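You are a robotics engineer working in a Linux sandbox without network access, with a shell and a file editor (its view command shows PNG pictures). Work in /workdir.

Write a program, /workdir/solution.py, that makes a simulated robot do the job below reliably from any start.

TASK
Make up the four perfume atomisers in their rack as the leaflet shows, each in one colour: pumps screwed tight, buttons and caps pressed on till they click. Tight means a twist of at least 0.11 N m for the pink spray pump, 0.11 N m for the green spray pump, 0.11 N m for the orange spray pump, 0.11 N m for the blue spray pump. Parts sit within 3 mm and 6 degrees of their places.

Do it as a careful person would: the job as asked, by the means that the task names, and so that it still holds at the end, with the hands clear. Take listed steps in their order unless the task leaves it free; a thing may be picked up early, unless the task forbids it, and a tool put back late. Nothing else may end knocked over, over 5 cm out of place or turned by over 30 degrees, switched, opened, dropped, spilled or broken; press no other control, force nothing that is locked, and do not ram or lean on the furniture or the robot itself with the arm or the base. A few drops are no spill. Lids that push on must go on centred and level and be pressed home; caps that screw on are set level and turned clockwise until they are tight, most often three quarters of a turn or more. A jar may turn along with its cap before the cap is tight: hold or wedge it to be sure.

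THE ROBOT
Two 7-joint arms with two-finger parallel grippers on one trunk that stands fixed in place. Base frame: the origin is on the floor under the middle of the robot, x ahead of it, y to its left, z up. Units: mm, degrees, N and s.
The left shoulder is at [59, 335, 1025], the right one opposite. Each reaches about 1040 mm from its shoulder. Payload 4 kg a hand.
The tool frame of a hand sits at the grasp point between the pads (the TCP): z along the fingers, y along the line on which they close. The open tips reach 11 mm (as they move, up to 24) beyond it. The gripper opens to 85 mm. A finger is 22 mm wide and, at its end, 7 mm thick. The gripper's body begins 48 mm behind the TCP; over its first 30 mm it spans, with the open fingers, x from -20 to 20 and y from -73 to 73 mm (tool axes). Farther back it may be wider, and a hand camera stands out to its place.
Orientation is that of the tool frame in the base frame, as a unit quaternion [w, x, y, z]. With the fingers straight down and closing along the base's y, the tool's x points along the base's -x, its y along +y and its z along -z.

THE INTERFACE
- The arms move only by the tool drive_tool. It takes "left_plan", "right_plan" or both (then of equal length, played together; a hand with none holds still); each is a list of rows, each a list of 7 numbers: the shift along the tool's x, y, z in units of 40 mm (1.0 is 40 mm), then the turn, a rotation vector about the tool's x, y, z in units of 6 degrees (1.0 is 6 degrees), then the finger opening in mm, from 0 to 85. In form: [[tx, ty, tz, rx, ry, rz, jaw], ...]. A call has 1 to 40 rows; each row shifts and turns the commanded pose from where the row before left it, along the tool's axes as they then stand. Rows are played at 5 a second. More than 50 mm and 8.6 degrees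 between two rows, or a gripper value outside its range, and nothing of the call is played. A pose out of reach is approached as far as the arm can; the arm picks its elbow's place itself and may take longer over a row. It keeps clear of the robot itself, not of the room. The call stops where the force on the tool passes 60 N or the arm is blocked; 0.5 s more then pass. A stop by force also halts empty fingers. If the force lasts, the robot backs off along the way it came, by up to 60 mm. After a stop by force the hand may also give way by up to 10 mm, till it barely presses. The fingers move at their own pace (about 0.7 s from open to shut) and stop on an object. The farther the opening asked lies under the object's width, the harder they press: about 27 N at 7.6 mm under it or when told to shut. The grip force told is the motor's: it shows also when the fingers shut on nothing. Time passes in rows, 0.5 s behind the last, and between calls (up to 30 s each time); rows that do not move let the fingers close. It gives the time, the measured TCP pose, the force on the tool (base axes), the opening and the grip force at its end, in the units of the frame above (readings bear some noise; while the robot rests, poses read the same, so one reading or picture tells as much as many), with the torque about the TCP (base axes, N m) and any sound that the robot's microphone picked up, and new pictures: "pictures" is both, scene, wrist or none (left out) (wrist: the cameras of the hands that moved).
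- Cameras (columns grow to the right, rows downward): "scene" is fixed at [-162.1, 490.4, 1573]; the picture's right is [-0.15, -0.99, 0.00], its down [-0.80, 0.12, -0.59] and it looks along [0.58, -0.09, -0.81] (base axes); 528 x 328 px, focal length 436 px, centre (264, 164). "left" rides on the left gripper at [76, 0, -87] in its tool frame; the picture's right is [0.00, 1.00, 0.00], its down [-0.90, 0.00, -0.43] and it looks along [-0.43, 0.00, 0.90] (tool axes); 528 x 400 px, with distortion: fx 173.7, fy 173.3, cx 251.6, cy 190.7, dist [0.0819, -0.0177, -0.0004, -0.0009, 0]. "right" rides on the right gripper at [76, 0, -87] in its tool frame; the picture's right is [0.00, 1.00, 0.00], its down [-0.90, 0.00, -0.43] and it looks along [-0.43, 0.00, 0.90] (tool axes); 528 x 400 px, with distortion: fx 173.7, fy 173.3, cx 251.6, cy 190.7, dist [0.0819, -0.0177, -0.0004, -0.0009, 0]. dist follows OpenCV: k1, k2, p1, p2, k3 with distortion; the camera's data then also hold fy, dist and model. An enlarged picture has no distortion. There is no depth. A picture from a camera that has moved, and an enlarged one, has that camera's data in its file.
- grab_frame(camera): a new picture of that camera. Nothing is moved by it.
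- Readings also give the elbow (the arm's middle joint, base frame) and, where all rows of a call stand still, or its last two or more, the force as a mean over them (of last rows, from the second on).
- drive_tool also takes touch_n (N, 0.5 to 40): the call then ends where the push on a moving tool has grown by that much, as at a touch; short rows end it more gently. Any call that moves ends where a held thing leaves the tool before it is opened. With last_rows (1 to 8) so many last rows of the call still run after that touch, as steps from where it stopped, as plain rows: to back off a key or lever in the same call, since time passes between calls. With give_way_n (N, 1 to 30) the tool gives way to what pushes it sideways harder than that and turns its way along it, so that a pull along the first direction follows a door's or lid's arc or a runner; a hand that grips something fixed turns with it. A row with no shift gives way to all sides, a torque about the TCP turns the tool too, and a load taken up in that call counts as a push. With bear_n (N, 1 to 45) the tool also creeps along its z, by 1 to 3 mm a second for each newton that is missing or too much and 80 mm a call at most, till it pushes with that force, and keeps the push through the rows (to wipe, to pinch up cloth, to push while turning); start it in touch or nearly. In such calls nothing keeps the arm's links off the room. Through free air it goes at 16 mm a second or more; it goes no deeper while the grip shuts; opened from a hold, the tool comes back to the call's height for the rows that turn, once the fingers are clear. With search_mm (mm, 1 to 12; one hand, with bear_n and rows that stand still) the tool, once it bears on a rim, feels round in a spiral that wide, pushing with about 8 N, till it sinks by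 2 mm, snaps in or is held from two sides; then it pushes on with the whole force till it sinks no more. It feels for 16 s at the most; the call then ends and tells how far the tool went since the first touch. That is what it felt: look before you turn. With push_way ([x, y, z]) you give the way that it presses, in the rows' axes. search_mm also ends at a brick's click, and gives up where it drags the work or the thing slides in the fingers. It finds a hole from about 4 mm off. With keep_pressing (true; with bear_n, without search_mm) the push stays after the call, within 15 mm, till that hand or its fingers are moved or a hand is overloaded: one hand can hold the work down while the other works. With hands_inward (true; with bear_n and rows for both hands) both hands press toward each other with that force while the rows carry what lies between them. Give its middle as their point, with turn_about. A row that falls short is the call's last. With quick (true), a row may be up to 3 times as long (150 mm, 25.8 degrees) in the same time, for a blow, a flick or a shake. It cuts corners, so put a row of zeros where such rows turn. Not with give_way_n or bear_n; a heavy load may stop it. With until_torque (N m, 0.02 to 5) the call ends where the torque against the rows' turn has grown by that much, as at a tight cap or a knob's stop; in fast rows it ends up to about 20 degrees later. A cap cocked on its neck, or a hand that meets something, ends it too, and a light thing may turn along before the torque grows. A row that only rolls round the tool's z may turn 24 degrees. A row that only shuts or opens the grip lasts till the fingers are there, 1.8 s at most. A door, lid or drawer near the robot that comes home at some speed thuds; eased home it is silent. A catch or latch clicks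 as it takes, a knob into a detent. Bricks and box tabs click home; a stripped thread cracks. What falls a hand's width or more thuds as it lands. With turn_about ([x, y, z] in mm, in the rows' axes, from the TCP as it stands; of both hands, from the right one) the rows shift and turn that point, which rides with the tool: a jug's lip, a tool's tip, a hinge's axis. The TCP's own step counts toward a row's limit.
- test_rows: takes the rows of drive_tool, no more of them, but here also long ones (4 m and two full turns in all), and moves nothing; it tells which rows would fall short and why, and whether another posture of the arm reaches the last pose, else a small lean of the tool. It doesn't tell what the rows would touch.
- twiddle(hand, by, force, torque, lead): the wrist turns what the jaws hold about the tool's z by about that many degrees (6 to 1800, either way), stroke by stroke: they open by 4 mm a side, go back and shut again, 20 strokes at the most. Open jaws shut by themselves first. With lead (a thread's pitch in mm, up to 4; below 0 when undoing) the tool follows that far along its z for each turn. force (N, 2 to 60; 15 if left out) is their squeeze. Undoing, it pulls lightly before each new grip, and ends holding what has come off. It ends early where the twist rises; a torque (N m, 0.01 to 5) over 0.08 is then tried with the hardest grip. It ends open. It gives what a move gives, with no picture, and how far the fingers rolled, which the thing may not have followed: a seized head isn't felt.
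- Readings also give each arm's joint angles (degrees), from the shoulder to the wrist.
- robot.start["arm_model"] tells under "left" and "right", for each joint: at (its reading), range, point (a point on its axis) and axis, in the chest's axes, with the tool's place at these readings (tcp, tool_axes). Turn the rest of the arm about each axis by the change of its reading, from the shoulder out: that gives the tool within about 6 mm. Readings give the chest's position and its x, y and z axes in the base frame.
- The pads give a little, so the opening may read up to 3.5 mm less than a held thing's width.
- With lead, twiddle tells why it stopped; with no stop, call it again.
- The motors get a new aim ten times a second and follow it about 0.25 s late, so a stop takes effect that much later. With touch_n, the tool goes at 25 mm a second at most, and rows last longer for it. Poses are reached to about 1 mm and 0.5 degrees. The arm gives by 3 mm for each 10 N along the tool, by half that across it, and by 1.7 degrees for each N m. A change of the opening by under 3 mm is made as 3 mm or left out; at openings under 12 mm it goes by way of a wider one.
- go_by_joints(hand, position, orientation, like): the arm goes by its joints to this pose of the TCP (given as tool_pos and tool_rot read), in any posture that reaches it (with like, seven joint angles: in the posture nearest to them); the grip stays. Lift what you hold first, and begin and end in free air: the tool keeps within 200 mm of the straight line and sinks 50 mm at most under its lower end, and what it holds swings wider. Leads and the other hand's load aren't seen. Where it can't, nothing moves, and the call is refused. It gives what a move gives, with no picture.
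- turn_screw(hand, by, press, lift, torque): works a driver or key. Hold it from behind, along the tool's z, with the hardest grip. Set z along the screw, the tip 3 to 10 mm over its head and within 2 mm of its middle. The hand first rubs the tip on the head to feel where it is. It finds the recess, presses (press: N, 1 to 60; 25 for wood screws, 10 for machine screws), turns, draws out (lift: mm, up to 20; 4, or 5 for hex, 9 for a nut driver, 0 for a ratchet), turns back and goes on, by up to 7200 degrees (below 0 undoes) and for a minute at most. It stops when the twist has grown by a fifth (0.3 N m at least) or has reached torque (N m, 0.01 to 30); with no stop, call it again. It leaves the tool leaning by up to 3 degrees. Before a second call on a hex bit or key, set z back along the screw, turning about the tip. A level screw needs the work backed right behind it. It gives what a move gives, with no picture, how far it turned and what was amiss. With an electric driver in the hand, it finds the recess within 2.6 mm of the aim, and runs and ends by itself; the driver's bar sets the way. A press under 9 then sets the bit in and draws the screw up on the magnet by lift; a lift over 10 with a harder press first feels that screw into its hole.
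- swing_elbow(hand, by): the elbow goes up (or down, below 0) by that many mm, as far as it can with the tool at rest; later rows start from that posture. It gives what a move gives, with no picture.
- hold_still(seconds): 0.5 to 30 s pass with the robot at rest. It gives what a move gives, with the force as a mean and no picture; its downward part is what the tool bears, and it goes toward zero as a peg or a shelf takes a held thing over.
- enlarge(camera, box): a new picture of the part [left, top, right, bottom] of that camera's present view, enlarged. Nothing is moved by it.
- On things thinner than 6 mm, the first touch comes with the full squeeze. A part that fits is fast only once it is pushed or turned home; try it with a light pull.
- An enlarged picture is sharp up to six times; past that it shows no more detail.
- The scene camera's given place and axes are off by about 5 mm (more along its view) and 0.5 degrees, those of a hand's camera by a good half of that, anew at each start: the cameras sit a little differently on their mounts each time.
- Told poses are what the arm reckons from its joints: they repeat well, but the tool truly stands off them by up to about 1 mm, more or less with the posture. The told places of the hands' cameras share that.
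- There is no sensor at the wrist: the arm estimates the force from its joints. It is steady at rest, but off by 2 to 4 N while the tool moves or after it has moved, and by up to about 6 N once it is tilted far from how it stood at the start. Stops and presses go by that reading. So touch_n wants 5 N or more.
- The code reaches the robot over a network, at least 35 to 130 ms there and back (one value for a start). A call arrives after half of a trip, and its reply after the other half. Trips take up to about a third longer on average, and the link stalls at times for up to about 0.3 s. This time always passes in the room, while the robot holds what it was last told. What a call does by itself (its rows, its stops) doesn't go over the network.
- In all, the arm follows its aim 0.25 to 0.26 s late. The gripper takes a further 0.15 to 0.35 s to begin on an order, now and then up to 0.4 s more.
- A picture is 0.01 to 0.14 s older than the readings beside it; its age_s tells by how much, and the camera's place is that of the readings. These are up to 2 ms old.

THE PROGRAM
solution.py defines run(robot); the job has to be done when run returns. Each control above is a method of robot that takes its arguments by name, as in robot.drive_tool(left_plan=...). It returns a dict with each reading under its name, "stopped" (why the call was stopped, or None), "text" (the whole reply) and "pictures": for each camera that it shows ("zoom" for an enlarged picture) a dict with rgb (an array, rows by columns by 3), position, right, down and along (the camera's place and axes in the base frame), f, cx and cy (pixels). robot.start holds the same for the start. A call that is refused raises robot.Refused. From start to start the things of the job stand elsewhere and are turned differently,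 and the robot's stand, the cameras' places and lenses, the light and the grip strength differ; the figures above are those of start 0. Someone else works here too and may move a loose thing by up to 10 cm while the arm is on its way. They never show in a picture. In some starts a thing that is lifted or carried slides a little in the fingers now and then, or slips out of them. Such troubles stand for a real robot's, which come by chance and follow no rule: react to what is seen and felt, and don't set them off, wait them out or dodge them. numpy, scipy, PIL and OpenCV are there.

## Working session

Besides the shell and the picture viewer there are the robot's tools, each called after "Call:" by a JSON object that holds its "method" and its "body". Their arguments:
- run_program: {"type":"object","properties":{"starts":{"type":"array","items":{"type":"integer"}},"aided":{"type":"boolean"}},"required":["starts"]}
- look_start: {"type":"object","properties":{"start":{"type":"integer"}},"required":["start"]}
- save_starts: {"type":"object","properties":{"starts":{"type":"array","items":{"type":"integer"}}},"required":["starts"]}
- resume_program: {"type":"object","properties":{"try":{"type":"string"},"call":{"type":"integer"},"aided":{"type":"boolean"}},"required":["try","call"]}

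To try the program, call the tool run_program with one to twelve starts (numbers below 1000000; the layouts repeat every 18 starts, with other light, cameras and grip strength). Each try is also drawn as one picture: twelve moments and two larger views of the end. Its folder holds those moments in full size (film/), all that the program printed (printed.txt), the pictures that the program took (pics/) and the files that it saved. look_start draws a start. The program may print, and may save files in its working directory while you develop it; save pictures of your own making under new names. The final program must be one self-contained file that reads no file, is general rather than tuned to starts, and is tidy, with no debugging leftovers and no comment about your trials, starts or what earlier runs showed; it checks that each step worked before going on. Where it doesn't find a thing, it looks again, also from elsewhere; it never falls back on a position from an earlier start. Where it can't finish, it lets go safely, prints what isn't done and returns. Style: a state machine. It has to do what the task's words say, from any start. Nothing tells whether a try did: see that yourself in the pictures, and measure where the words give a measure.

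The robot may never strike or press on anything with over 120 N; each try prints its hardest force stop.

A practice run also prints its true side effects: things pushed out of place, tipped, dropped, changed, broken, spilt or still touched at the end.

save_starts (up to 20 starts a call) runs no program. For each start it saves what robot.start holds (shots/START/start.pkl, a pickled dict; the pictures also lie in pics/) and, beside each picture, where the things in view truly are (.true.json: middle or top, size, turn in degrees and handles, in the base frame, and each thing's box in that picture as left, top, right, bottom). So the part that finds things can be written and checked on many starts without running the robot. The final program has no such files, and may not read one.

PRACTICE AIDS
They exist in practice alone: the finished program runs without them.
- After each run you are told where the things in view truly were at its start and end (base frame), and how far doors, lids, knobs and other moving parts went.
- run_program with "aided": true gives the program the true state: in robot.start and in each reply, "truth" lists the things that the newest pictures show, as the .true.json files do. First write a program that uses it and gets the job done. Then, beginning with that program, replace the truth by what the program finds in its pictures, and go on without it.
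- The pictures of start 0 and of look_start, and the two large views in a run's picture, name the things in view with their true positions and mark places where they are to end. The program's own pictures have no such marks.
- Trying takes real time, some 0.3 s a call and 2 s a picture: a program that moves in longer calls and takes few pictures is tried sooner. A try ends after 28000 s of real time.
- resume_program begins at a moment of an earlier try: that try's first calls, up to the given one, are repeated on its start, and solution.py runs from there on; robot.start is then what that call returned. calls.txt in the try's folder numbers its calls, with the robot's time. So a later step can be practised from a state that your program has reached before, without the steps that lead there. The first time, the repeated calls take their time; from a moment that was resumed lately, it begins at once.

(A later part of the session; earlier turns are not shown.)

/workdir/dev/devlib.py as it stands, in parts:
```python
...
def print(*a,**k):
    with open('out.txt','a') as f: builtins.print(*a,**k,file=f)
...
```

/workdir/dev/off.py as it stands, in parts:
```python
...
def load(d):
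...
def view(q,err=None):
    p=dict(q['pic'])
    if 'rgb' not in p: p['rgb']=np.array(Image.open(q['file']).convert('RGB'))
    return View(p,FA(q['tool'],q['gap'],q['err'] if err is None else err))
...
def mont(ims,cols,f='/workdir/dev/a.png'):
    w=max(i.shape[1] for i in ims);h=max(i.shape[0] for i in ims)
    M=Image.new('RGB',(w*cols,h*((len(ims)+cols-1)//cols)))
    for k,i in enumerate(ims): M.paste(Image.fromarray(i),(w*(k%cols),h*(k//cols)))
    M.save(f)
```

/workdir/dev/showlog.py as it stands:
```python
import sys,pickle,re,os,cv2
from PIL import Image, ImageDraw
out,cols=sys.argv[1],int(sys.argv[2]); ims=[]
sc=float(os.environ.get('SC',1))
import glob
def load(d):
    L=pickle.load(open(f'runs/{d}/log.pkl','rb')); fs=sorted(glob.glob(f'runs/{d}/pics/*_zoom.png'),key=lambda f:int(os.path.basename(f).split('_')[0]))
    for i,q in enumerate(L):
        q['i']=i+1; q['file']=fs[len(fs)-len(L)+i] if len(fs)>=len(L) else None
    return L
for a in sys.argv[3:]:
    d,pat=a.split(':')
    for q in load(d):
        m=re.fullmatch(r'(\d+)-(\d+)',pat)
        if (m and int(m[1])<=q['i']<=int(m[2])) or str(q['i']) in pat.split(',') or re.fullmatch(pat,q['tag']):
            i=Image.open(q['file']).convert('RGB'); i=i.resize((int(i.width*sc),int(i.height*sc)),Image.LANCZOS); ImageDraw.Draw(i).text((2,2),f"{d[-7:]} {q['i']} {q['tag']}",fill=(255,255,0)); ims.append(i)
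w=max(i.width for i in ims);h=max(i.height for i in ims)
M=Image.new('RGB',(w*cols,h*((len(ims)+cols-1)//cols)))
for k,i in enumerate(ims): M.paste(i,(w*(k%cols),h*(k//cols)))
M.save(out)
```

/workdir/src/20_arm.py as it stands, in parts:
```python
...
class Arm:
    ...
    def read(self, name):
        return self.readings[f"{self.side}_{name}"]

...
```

View /workdir/dev/a.png

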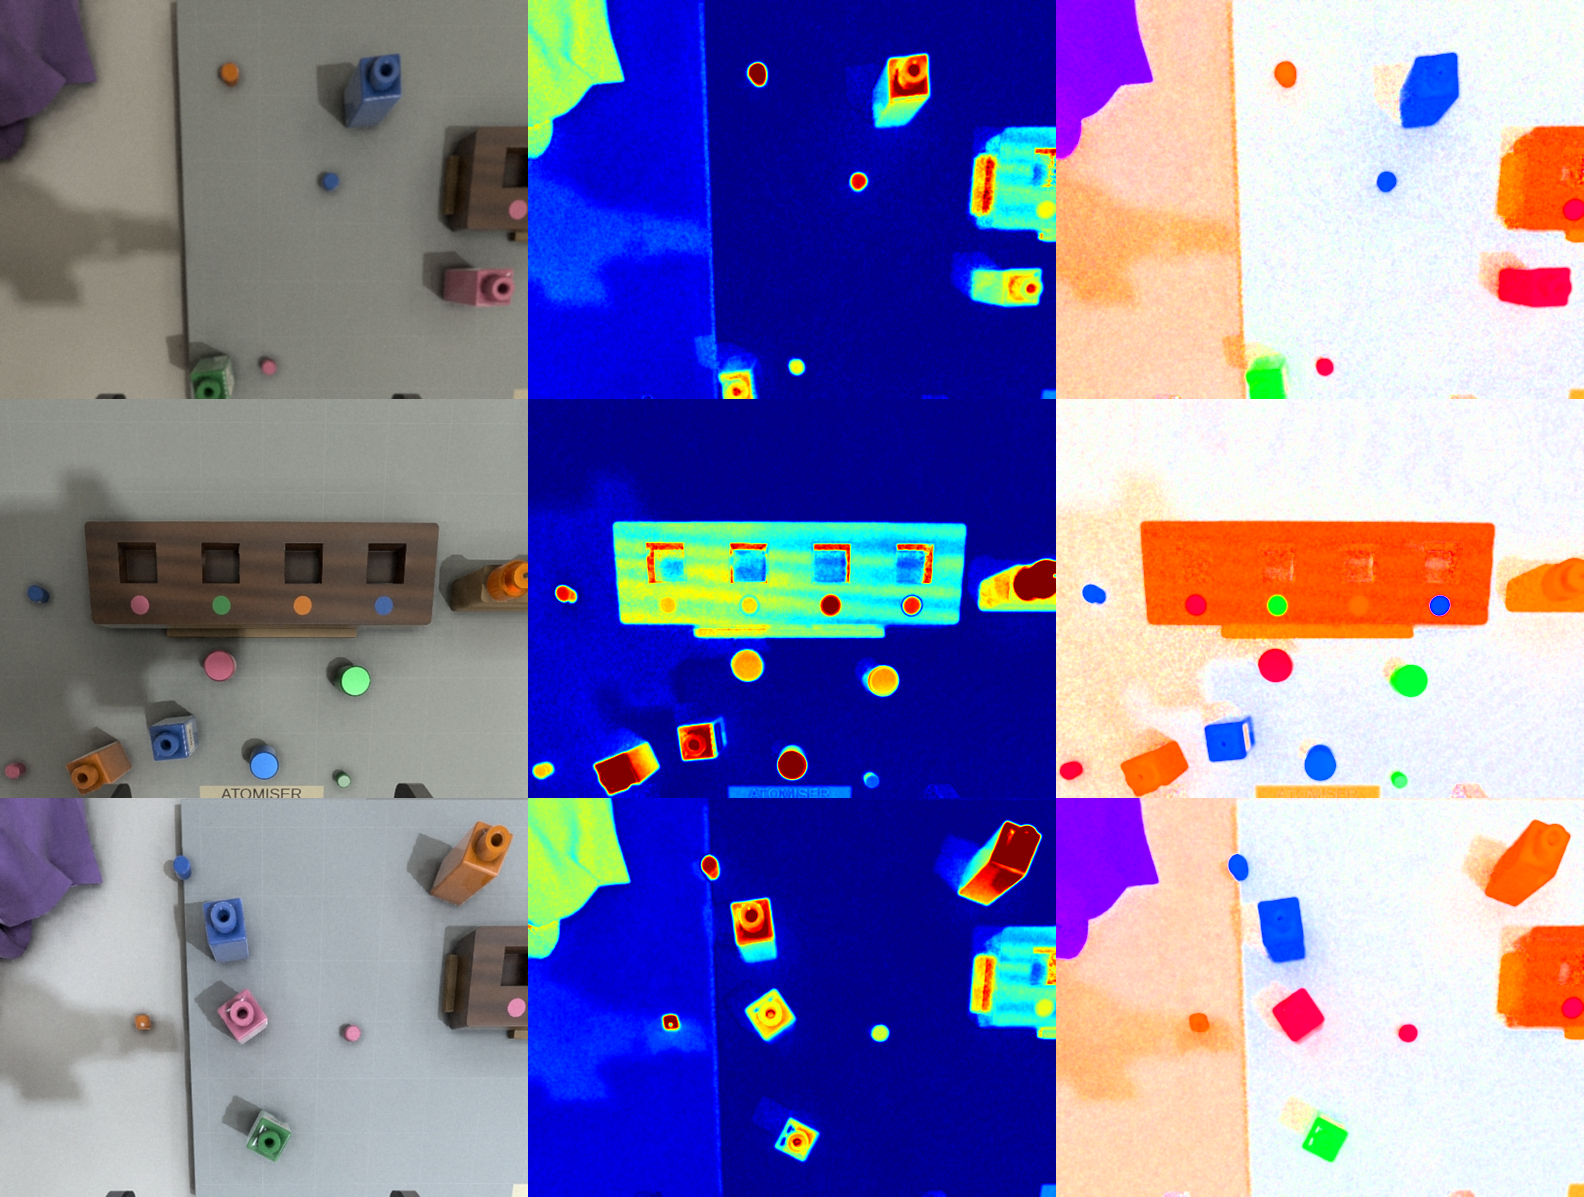

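```bash
cd /workdir; python3 - <<'EOF'
import pickle,glob
for d in sorted(glob.glob('runs/0*/log.pkl')):
    L=pickle.load(open(d,'rb'))
    from collections import Counter
    print(d,dict(Counter(q.get('tag') for q in L)))
EOF
cat dev/elib.py dev/e5.py dev/e3.py; python3 -c "
import pickle;d=pickle.load(open('shots/0/start.pkl','rb'));print(d['arm_model']['left']['range'],d['arm_model']['right']['range'])"
```

```text
runs/005_start0/log.pkl {'fing85': 1, 'fingL': 1, 'fingR': 1, 'full': 1, 'fing60': 1, 'fing40': 1, 'fing20': 1, 'fing0': 1, 'fing0z': 1, 'roll0': 1, 'roll1': 1, 'roll2': 1, 'roll3': 1, 'roll4': 1, 'roll5': 1, 'roll6': 1}
runs/005_start10/log.pkl {'fing85': 1, 'fingL': 1, 'fingR': 1, 'full': 1, 'fing60': 1, 'fing40': 1, 'fing20': 1, 'fing0': 1, 'fing0z': 1, 'roll0': 1, 'roll1': 1, 'roll2': 1, 'roll3': 1, 'roll4': 1, 'roll5': 1, 'roll6': 1}
runs/005_start17/log.pkl {'fing85': 1, 'fingL': 1, 'fingR': 1, 'full': 1, 'fing60': 1, 'fing40': 1, 'fing20': 1, 'fing0': 1, 'fing0z': 1, 'roll0': 1, 'roll1': 1, 'roll2': 1, 'roll3': 1, 'roll4': 1, 'roll5': 1, 'roll6': 1}
runs/005_start3/log.pkl {'fing85': 1, 'fingL': 1, 'fingR': 1, 'full': 1, 'fing60': 1, 'fing40': 1, 'fing20': 1, 'fing0': 1, 'fing0z': 1, 'roll0': 1, 'roll1': 1, 'roll2': 1, 'roll3': 1, 'roll4': 1, 'roll5': 1, 'roll6': 1}
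runs/005_start6/log.pkl {'fing85': 1, 'fingL': 1, 'fingR': 1, 'full': 1, 'fing60': 1, 'fing40': 1, 'fing20': 1, 'fing0': 1, 'fing0z': 1, 'roll0': 1, 'roll1': 1, 'roll2': 1, 'roll3': 1, 'roll4': 1, 'roll5': 1, 'roll6': 1}
runs/005_start9/log.pkl {'fing85': 1, 'fingL': 1, 'fingR': 1, 'full': 1, 'fing60': 1, 'fing40': 1, 'fing20': 1, 'fing0': 1, 'fing0z': 1, 'roll0': 1, 'roll1': 1, 'roll2': 1, 'roll3': 1, 'roll4': 1, 'roll5': 1, 'roll6': 1}
runs/006_start2/log.pkl {'orange spray pump pre': 1, 'orange spray pump grip': 1, 'orange spray pump held': 1, 'orange spray pump side': 1, 'gripper': 1, 'Apose': 2, 'orange spray pump under': 1, 'pink atomiser cap pre': 1, 'pink atomiser cap grip': 1, 'pink atomiser cap held': 1, 'pink atomiser cap side': 1, 'pink atomiser cap under': 1, 'blue spray button pre': 1, 'blue spray button grip': 1, 'blue spray button held': 1, 'blue spray button side': 1, 'blue spray button under': 1, 'green perfume vial pre': 1, 'green perfume vial grip': 1, 'green perfume vial held': 1, 'green perfume vial side': 1, 'green perfume vial under': 1, 'gripper40': 1, 'gripper40b': 1, 'leaf': 1, 'leafz': 3}
runs/007_start0/log.pkl {'start': 2, 'home': 6, 'survey': 3, 'fing': 3, np.str_('orange spray button'): 3, np.str_('blue spray button'): 3, np.str_('orange spray pump'): 3, np.str_('orange atomiser cap'): 3, np.str_('green spray pump'): 3, 'blue atomiser cap': 3}
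runs/007_start12/log.pkl {'start': 2, 'home': 6, 'survey': 3, 'fing': 3, 'pink perfume vial': 3, np.str_('orange spray button'): 3, np.str_('orange perfume vial'): 3, np.str_('blue perfume vial'): 3, np.str_('pink atomiser cap'): 3, np.str_('green spray button'): 3, np.str_('pink spray pump'): 3, np.str_('orange atomiser cap'): 3, np.str_('green spray pump'): 3}
runs/007_start8/log.pkl {'start': 2, 'home': 6, 'survey': 3, 'fing': 3}
runs/009_start15/log.pkl {'fing': 2, 'rack': 2, 'vial': 1, 'held': 1, 'hover': 2, 'in': 1, 'after': 1}
runs/009_start2/log.pkl {'fing': 2, 'rack': 2, 'vial': 1, 'held': 1, 'hover': 2, 'in': 1, 'after': 1}
runs/010_start11/log.pkl {'fing': 2, 'rack': 1, 'vial': 1, 'held': 1}
runs/010_start16/log.pkl {'fing': 2, 'rack': 1, 'vial': 1, 'held': 2, 'neck': 1, 'pump': 1, 'hover': 2, 'on': 1, 'st': 2}
runs/010_start2/log.pkl {'fing': 2, 'rack': 1, 'vial': 1, 'held': 2, 'neck': 1, 'pump': 1, 'hover': 2, 'on': 1, 'st': 14, 'after': 1}
runs/011_start11/log.pkl {'fing': 2, 'rack': 1, 'vial': 1, 'held': 2, 'neck': 1, 'pump': 1, 'side': 13}
runs/011_start2/log.pkl {'fing': 2}
runs/013_start16/log.pkl {'fing': 2, 'rack': 1, 'vial': 1, 'held': 4, 'neck': 1, 'pump': 1, 'down': 1, 'touch': 1, 'open': 1, 'stroke 0 True 3 3 g16.0': 1, 'stroke 1 True 5 8 g0.0': 1, 'stroke 2 True 3 11 g16.0': 1, 'overturn': 1, 'pumptop': 2, 'button': 1, 'hover': 2, 'button 2 None': 1, 'button 0 None': 1, 'button -2 None': 1, 'button -4 None': 1, 'button -6 None': 1, 'button -8 None': 1, 'button -10 None': 1, 'button -12 None': 1, 'button -14 None': 1, 'button -16 None': 1, 'button -18 None': 1, 'button -20 None': 1, 'button -22 None': 1, 'button -24 None': 1, 'button -26 None': 1, 'button -28 None': 1, 'button -30 None': 1, 'button -32 None': 1, 'button -34 None': 1, 'button -36 None':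 1, 'button -38 None': 1, 'after': 2, 'cap': 1, 'cap 2 None': 1, 'cap 0 None': 1, 'cap -2 None': 1, 'cap -4 None': 1, 'cap -6 None': 1, 'cap -8 None': 1, 'cap -10 None': 1, 'cap -12 None': 1, 'cap -14 None': 1, 'cap -16 None': 1, 'cap -18 None': 1, 'cap -20 None': 1, 'cap -22 None': 1, 'cap -24 None': 1, 'cap -26 None': 1, 'cap -28 None': 1, 'cap -30 None': 1, 'cap -32 None': 1, 'cap -34 None': 1, 'cap -36 None': 1, 'cap -38 None': 1}
runs/013_start2/log.pkl {'fing': 2, 'rack': 1, 'vial': 1, 'held': 4, 'neck': 1, 'pump': 1, 'down': 1, 'search': 1, 'stroke 0 False 90 90 g24.4': 1, 'stroke 1 False 90 180 g24.4': 1, 'stroke 2 False 90 270 g24.4': 1, 'stroke 3 False 90 359 g24.9': 1, 'stroke 4 False 90 449 g24.9': 1, 'stroke 5 True 35 484 g24.9': 1, 'stroke 6 False 90 574 g24.9': 1, 'stroke 7 False 90 664 g24.9': 1, 'stroke 8 False 90 754 g24.9': 1, 'stroke 9 False 90 844 g24.9': 1, 'stroke 10 False 90 934 g24.9': 1, 'stroke 11 False 90 1024 g24.9': 1, 'stroke 12 True 58 1082 g24.9': 1, 'stroke 13 True 16 1098 g24.9': 1, 'overturn': 1, 'pumptop': 2, 'button': 1, 'hover': 2, 'button 2 None': 1, 'button 0 None': 1, 'button -2 None': 1, 'button -4 None': 1, 'button -6 None': 1, 'button -8 None': 1, 'button -10 None': 1, 'button -12 None': 1, 'button -14 None': 1, 'button -16 None': 1, 'button -18 None': 1, 'button -20 None': 1, 'after': 2, 'cap': 1, 'cap 2 None': 1, 'cap 0 None': 1, 'cap -2 None': 1, 'cap -4 None': 1, 'cap -6 None': 1, 'cap -8 None': 1, 'cap -10 None': 1, 'cap -12 None': 1, 'cap -14 None': 1, 'cap -16 None': 1, 'cap -18 None': 1, 'cap -20 None': 1, 'cap -22 None': 1, 'cap -24 None': 1, 'cap -26 None': 1}
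runs/014_start8/log.pkl {'fing': 2, 'green atomiser cap': 1, 'orange spray button': 1, 'orange spray button0': 1, 'orange spray button90': 1, 'orange spray button180': 1, 'leaf': 7, 'leafside': 2, 'hand85': 1, 'hand30': 1, 'hand90': 2, 'hand-45': 2}
runs/014_start9/log.pkl {'fing': 2}
def vantage(arm,P,yaw,lean,beta,side,D):
    T=hand_pose([0,0,0],yaw,lean)
    ray=T[:3,:3]@unit([-math.tan(math.radians(beta)),math.tan(math.radians(side)),1])
    return shift(*(P-D*ray-T[:3,:3]@CAMERA[:3,3]))@T
def goto(arm,T):
    ps=arm.chain.postures(T)
    if not ps or arm.chain.slack(T)<10: raise Setback('unreachable')
    q,m=arm.chain.follow(arm.joints,arm.route([T]))
    if m>8 and abs(q-ps[0]).max()<60: arm.move(T)
    else:
        print('like',ps[0]); arm.swing(T,ps[0])
    arm.rest(); return True
def travel(arm,T,z=880):
    a=arm.aim
    if a[2,3]<z: arm.move(at_height(a,z))
    goto(arm,at_height(T,max(z,T[2,3])))
    if T[2,3]<z: arm.move(T); arm.rest()
class FlatSet:
    pass
def moved(s,x,y):
    import copy
    c=copy.copy(s); c.cloud=s.cloud+[x,y,0]; c.distance=lambda p:np.full(p.shape[:-1],99.); return c
RACK=[moved(cylinder(7,27.99,28),x,7) for x in(-96,-32,32,96)]+[moved(Solid(14.5,14.5,.3,27.99,28),x,38) for x in(-96,-32,32,96)]
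def look_fit(arm,solids,pose,centre,radius,spread,name):
    tag(name); v=arm.view_of(centre,radius); F=shift(*centre)
    p,s=fit(v,solids,pose,F,spread)
    print('FIT',name,(p-pose)[:3,3],'yaw',round(heading(p[:3,0]),2),'support',round(s,2)); return p
def setup(robot):
    rd=dict(robot.start); arms=[Arm(robot,s,rd) for s in('left','right')]
    T=truth_of(robot); B=true_board(T)
    for a in arms:
        sg=1 if a.side=='left' else -1
        goto(a,hand_pose([560,420*sg,980],0,15))
        tag('fing'); e=camera_offset(a.view([150,180,354,334])); print('cam',e); a.camera_error=e if e is not None else np.zeros(3)
    return arms,T,B
def park(a): travel(a,hand_pose([560,420*(1 if a.side=='left' else -1),980],0,15))
def tpose(t,kind):
    return shift(*t['centre'][:2],t['foot_top_z'][0]+(40 if kind=='pump' else 0))@turn('z',t['yaw'])
def gpose(c,yaw,lean,reach=16): return hand_pose(c,yaw,lean)@shift(0,0,-reach)
def above(T,c,h):
    e=apply(T@CAMERA,[0,0,0]); return shift(*(c+[0,0,h]-e))@T
def pick(arm,kind,pose,yaw,lean,h,opening):
    c=pose[:3,3]+[0,0,h]
    G=gpose(c,yaw,lean); arm.jaw=85
    V=above(G,c,190)
    travel(arm,V,max(900,V[2,3]))
    pose=look_fit(arm,SHAPES[kind][:3],pose,c,40,[5,5,0,0,0,4 if kind=='vial' else 0],kind)
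    if kind=='vial': yaw=yaw+wrap(4*(heading(pose[:3,0])-yaw))/4
    G=gpose(pose[:3,3]+[0,0,h],yaw,lean); arm.jaw=opening
    arm.move(lifted(G,45)); arm.move(G,step=15); arm.rest(); arm.grip(0); arm.rest()
    tag('held'); arm.view([150,150,354,304])
    held=inverse(arm.pose)@pose
    return held
def way(arm): return (arm.aim[:3,:3].T@-UP).tolist()
def vial_in(arm,T,B,col):
    cols=['pink','green','orange','blue']; px=-96+64*cols.index(col)
    P=apply(B,[px,38,28]); G=hand_pose(P+[0,0,35],0,20)
    travel(arm,above(G,P,190),900)
    B2=look_fit(arm,RACK,B,P,80,[5,5,2,0,0,1],'rack')
    t=T[col+' perfume vial']
    held=pick(arm,'vial',tpose(t,'vial'),t['yaw']+90,20,39,50)
    H=B2@shift(px,38,28)@inverse(held)
    travel(arm,lifted(H,2),880)
    arm.play([arm.aim]*5,bear_n=8,search_mm=4,push_way=way(arm)); arm.aim=arm.pose; arm.rest(); print('SEARCH',(arm.pose-H)[:3,3])
    arm.grip(45); arm.move(lifted(arm.aim,60)); return B@shift(px,38,10)
def neck(arm,V,yaw,lean):
    c=V[:3,3]+[0,0,60]; arm.jaw=85
    travel(arm,above(gpose(c,yaw,lean),c,180),900)
    return look_fit(arm,SHAPES['vial'],V,c,35,[5,5,0,0,0,2],'neck')
def down(arm,dz,step=2,**o):
    return arm.play(arm.route([lifted(arm.aim,-dz)],step),**o)
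def settle(arm,T):
    arm.move(T); arm.rest()
def about(P,deg,dz=0): return shift(*P)@turn('z',deg)@shift(*-P)@shift(z=dz)
def tr(name):
    t=[t for t in DEV['truth'] if t['name']==name]; return (t[0]['centre'],t[0]['yaw'],t[0]['tilt'],t[0]['foot_top_z']) if t else None
def run(robot):
    try:
        (L,R),T,B=setup(robot)
        cols=['pink','green','orange','blue']
        col=min(cols,key=lambda c:abs(wrap(T[c+' perfume vial']['yaw']+90))); print(col)
        def see(a,n,k):
            tag(n); a.view([150,120,354,274]); print('TRUTH',n,tr(col+k),'e',(a.pose-a.aim)[:3,3],a.force,a.read('ft_torque'))
        V=vial_in(L,T,B,col); park(L)
        lean=12; yaw=20
        V=neck(R,V,yaw,lean)
        held=pick(R,'pump',tpose(T[col+' spray pump'],'pump'),0,lean,10.5,45)
        R.move(lifted(R.aim,20),step=5); R.move(lifted(R.aim,50))
        H=V@shift(z=60)@turn('z',90+yaw)@turn('z',-90-heading(V[:3,0])-90)@inverse(held)
        H=V@shift(z=60)@turn('z',yaw)@inverse(held)
        travel(R,lifted(H,48),900)
        R.play(R.route([lifted(H,2)],4),touch_n=6); R.rest(); see(R,'down',' spray pump')
        if abs(V[1,3]+18)<8:
            R.play([R.aim]*5,bear_n=6,search_mm=2,push_way=way(R)); R.aim=R.pose; see(R,'search',' spray pump')
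        else:
            down(R,15,1,touch_n=6); R.rest(); see(R,'touch',' spray pump')
            R.grip(34); R.rest(); see(R,'open',' spray pump')
        P=(R.aim@held)[:3,3]; A=lifted(shift(*(P-V[:3,3])[:2])@H,-4); turned=0; tight=0
        for k in range(20):
            Z=lifted(A,-min(turned/180,5.5))
            R.grip(34); R.play([about(P,a)@Z for a in np.linspace(wrap(heading(R.aim[:3,1])-heading(A[:3,1])),45,13)]); R.rest(); R.grip(0); S=R.aim
            s=R.play([about(P,-d,-d/180 if turned<1000 else 0)@S for d in np.arange(6,90.1,6)],until_torque=0.3); d=wrap(heading(S[:3,1])-heading(R.pose[:3,1])); turned+=d
            see(R,f'stroke {k} {bool(s)} {d:.0f} {turned:.0f} g{R.gap}',' spray pump')
            tight+=bool(s)
            if tight>=3: break
        R.grip(34); R.play([about(P,a)@Z for a in np.linspace(wrap(heading(R.aim[:3,1])-heading(A[:3,1])),45,13)]); R.rest(); R.grip(0); S=R.aim
        R.play([about(P,-d)@S for d in np.arange(6,90.1,6)]); see(R,'overturn',' spray pump')
        R.grip(45); R.move(lifted(R.aim,50)); park(R)
        PP=shift(*V[:3,3])@shift(z=50.5)
        for arm,kind,nm,h,z0 in((L,'button',' spray button',9,31),(R,'cap',' atomiser cap',19,35)):
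            c=PP[:3,3]+[0,0,23]; yaw=-20 if arm is L else 20
            arm.jaw=85; travel(arm,above(gpose(c,yaw,20),c,180),900)
            Q=look_fit(arm,SHAPES['pump'][:3],PP,c,30,[5,5,0,0,0,0],'pumptop')
            t=T[col+nm]; po=tpose(t,kind); po[:3,:3]=np.eye(3)
            held=pick(arm,kind,po,0,20,h+1.5,40)
            H=Q@shift(z=z0)@turn('z',yaw)@inverse(held)
            travel(arm,lifted(H,3),900); see(arm,'hover',nm)
            for dz in range(2,-40,-2):
                s=arm.play([lifted(H,dz)]); see(arm,f'{kind} {dz} {s}',nm)
                if s or arm.force[2]>35 or (arm.pose-arm.aim)[2,3]>12: break
            arm.move(arm.pose); arm.grip(45); arm.move(lifted(arm.aim,50)); see(arm,'after',nm); park(arm)
    except Exception: builtins.print(traceback.format_exc())
    dump()
def about(P,deg,dz=0): return shift(*P)@turn('z',deg)@shift(*-P)@shift(z=dz)
def tr(name):
    t=[t for t in DEV['truth'] if t['name']==name]; return (t[0]['centre'],t[0]['yaw'],t[0]['tilt']) if t else None
def run(robot):
    try:
        (L,R),T,B=setup(robot)
        cols=['pink','green','orange','blue']
        col=min(cols,key=lambda c:abs(wrap(T[c+' perfume vial']['yaw']+90))); print(col)
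        if col=='green':
            for lean in (15,0):
                A=gpose(np.array([724,-18 if lean else -200,880.]),20,lean); travel(R,A); P=apply(A,[0,0,16])
                print('FREE lean',lean)
                for th in (None,0.05,0.12,0.2,0.12):
                    R.play([about(P,a)@A for a in np.arange(0,40.1,8)][1:]); R.rest(); S=R.aim
                    o=dict(until_torque=th) if th else {}
                    s=R.play([about(P,-d)@S for d in np.arange(4,80.1,4)],**o); R.rest()
                    R.play(between(R.aim,A,40,8)); R.rest()
                print('small rows'); R.play([shift(y=.1*k)@A for k in range(1,41)]); R.rest(); R.move(A); R.rest()
            R.call('twiddle',hand='right',by=90,force=15,torque=0.15,lead=2)
            return dump()
        V=vial_in(R,T,B,col)
        V=neck(R,V,0,0); 
        c=V[:3,3]+[0,0,60]
        travel(L,hand_pose(c+[-60,170,60],-70,40)@shift(-60,0,0),900)
        def side(n): tag('side'); L.view_of(c,45); print('TRUTH',n,tr(col+' spray pump'),tr(col+' perfume vial'))
        held=pick(R,'pump',tpose(T[col+' spray pump'],'pump'),0,0,10.5,45)
        R.move(lifted(R.aim,20),step=5); R.move(lifted(R.aim,50))
        H=V@shift(z=60)@inverse(held)
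        travel(R,lifted(H,48),900); side('hover')
        R.play(R.route([lifted(H,2)],4),touch_n=6); R.rest(); print('DOWN',(R.pose-H)[:3,3]); side('down')
        down(R,15,1,touch_n=6); R.rest(); print('TOUCH',(R.pose-H)[:3,3]); side('touch')
        R.play([R.aim]*5,bear_n=6); R.aim=R.pose; print('BEAR',(R.pose-H)[:3,3]); side('bear')
        for k in range(8):
            R.call('twiddle',hand='right',by=90 if k<3 else 360,force=15,torque=[0.15,.15,.15,.15,.15,.25,.4,.8][k],lead=2); R.aim=R.pose; print('TW',(R.pose-H)[:3,3]); side('tw')
        R.grip(45); R.move(lifted(R.aim,50)); side('end')
    except Exception: builtins.print(traceback.format_exc())
    dump()
[[-175.0, 175.0], [-126.0, 126.0], [-175.0, 175.0], [2.0, 145.0], [-175.0, 175.0], [-117.0, 117.0], [-175.0, 175.0]] [[-175.0, 175.0], [-126.0, 126.0], [-175.0, 175.0], [2.0, 145.0], [-175.0, 175.0], [-117.0, 117.0], [-175.0, 175.0]]
```

```bash
cd /workdir; SC=0.9 python3 dev/showlog.py dev/a.png 3 '014_start8:leaf|leafside'; cat runs/013_start2/printed.txt | head -60; tail -5 runs/013_start2/calls.txt
```

```text
257 355.3 s drive_tool
258 356.3 s drive_tool
259 356.4 s enlarge
260 359.1 s drive_tool
261 360.2 s hold_still
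```

View /workdir/dev/a.png

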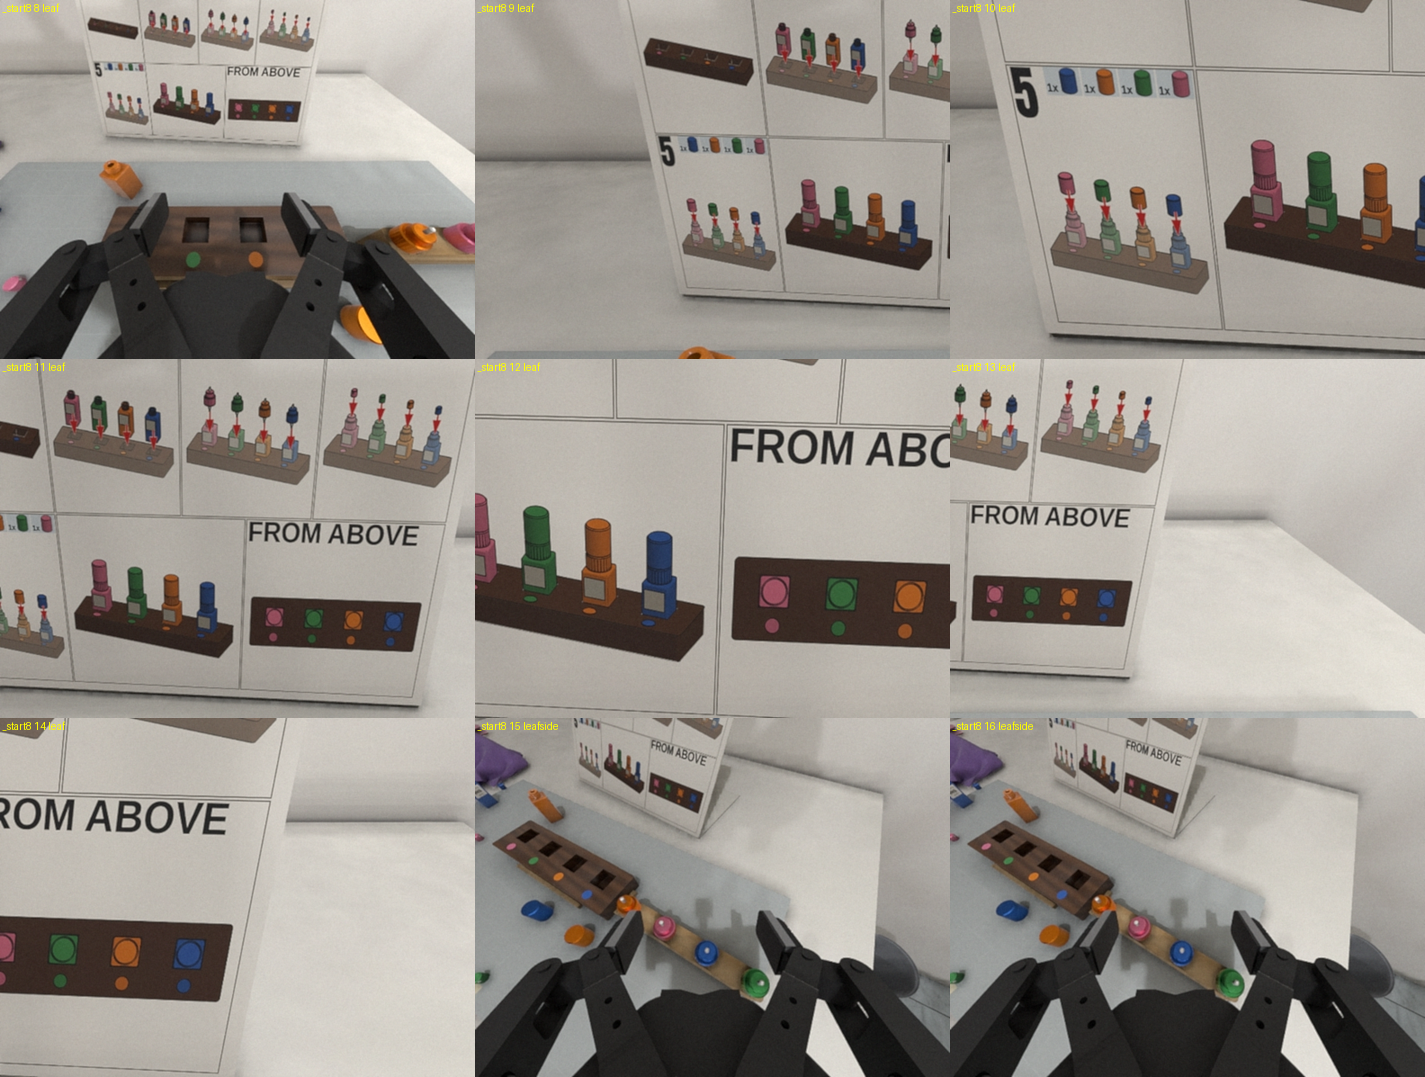

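```bash
cd /workdir; cat > dev/t2.py <<'EOF'
exec(open('/workdir/dev/off.py').read())
L=load('014_start8')
a=view(L[9]).rgb.astype(np.uint8)[170:330,100:300]; b=view(L[10]).rgb.astype(np.uint8)[0:160,330:528]
L=load('006_start2')
ims=[cv2.resize(x,None,fx=3,fy=3,interpolation=cv2.INTER_CUBIC) for x in (a,b)]
ims+=[view(q).rgb.astype(np.uint8) for q in L if q['tag']=='leafz']
mont(ims,3)
EOF
python3 dev/t2.py
```

```text
(no output)
```

View /workdir/dev/a.png

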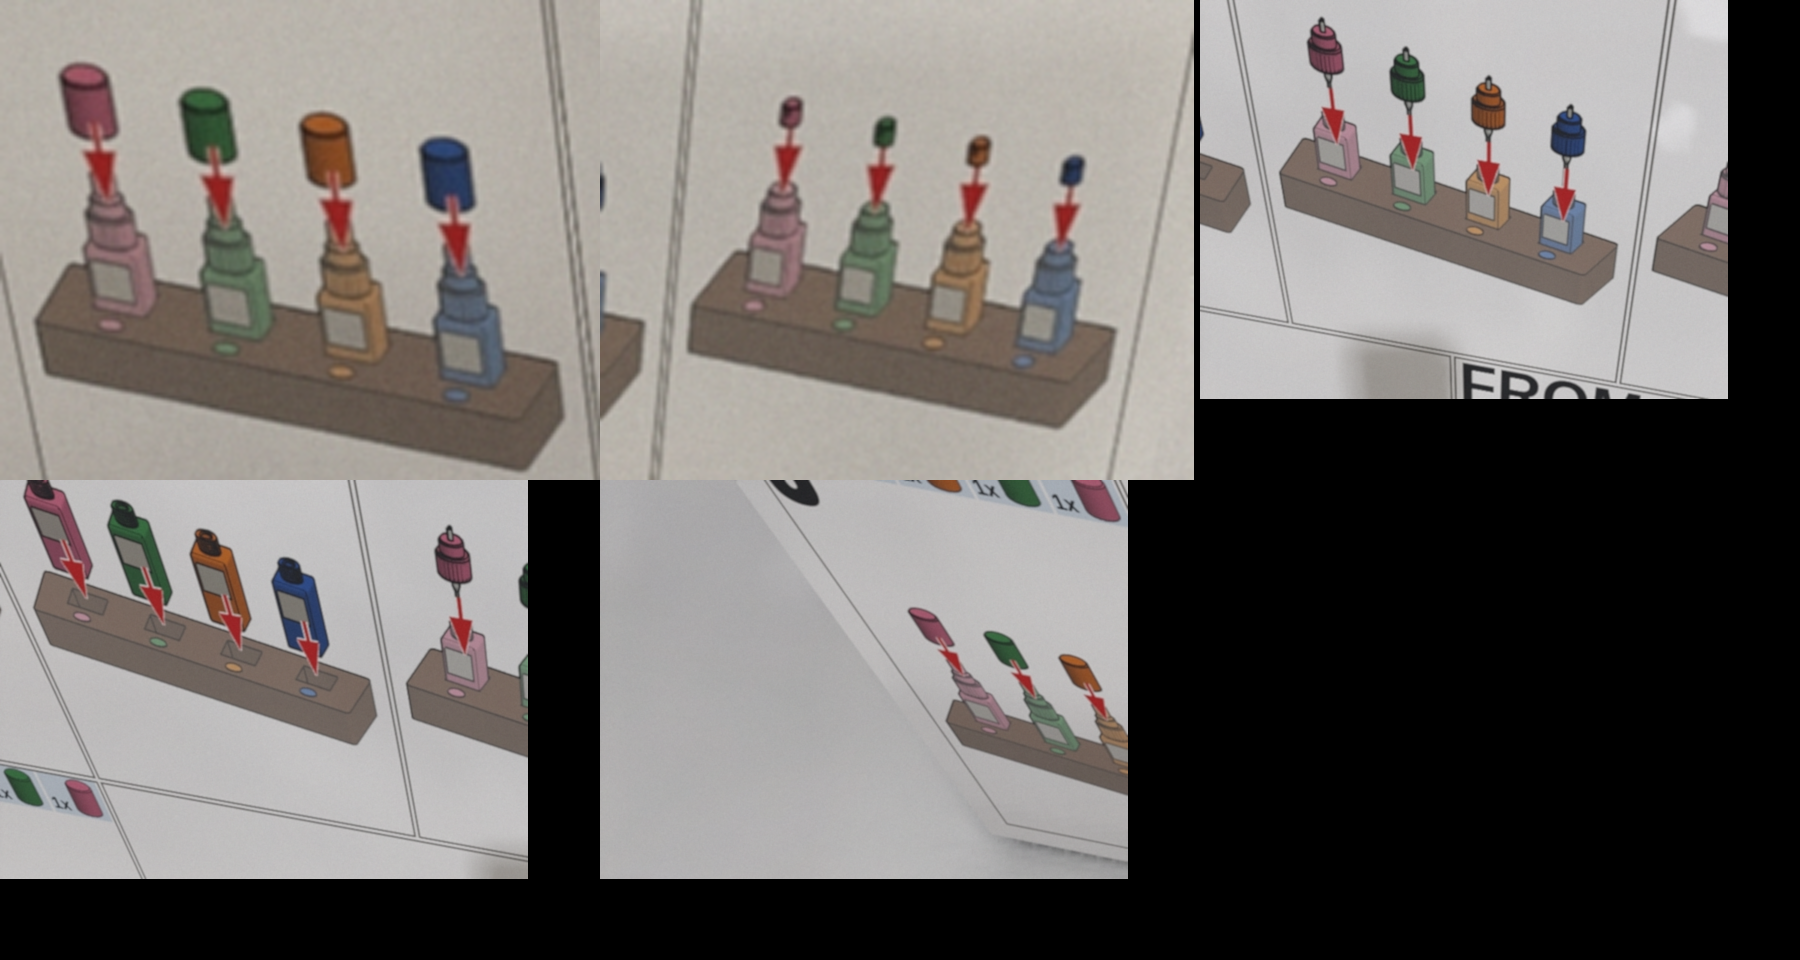

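```bash
cd /workdir; SC=0.5 python3 dev/showlog.py dev/a.png 6 '007_start0:.*(button|cap)' '007_start12:.*(button|vial)' '014_start8:.*(button|cap).*'; cat dev/p4.py | head -60
```

```text
def vantage(arm,P,yaw,lean,beta,side,D):
    T=hand_pose([0,0,0],yaw,lean)
    ray=T[:3,:3]@unit([-math.tan(math.radians(beta)),math.tan(math.radians(side)),1])
    return shift(*(P-D*ray-T[:3,:3]@CAMERA[:3,3]))@T
def goto(arm,T):
    ps=arm.chain.postures(T)
    if not ps or arm.chain.slack(T)<10: print('unreachable'); return False
    q,m=arm.chain.follow(arm.joints,arm.route([T]))
    if m>8 and abs(q-ps[0]).max()<45: arm.move(T)
    else:
        print('like',ps[0]); arm.swing(T,ps[0])
    arm.rest(); return True
def run(robot):
    DEV['keep']=True
    try:
        rd=dict(robot.start); arms=[Arm(robot,s,rd) for s in('left','right')]
        T=truth_of(robot); B=true_board(T)
        for a in arms:
            tag('start'); a.view([0,0,528,400])
        for a in arms:
            sg=1 if a.side=='left' else -1
            goto(a,hand_pose([400,380*sg,1020],0,20))
            tag('home'); a.view([0,0,528,400]); a.view([0,20,264,220]); a.view([240,20,504,220])
        def pick(P): return min(arms,key=lambda a:np.linalg.norm((P-a.chain.shoulder)[:2]))
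        def az(a,P): return heading(P-a.chain.shoulder)
        cur=[None]
        def use(a):
            if cur[0] not in (None,a):
                o=cur[0]; o.move(lifted(o.aim,40)) if o.chain.slack(lifted(o.aim,40))>10 else 0
                goto(o,hand_pose([400,380*(1 if o.side=='left' else -1),1020],0,20))
            cur[0]=a
        for x in (-300,0,300):
            P=apply(B,[x,-10,0]); a=pick(P); use(a)
            for lean in (15,25,35):
                if goto(a,vantage(a,P,heading(B[:3,1]),lean,10,0,330)): 
                    tag('survey'); a.view([120,20,384,220]); 
                    tag('fing'); a.view([150,180,354,334]); break
        rng=np.random.default_rng(int(abs(rd['left_tool_pos'][0])*10))
        names=[n for n in T if n.split()[0] in('pink','green','blue','orange')]
        sel=[n for n in names if T[n]['tilt'] or T[n]['foot_top_z'][0]<750]
        for k in ('vial','pump','button','cap'):
            c=[n for n in names if n.endswith(k) and n not in sel]; sel+=list(rng.permutation(c)[:2])
        sel.sort(key=lambda n:-T[n]['centre'][1])
        for n in sel:
            P=np.array(T[n]['centre']); a=pick(P); use(a)
            if 'pump' in n: P[2]=818
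            for side,beta in ((30,10),(-30,10),(0,25)):
                for lean in (20,30,40):
                    V=vantage(a,P,az(a,P),lean,beta,side,250 if side else 200)
                    if V[2,3]<865: V=at_height(V,865)
                    if goto(a,V):
                        tag(n); a.view_of(P,50 if 'vial' in n else 35); break
    except Exception: builtins.print(traceback.format_exc())
    dump()
```

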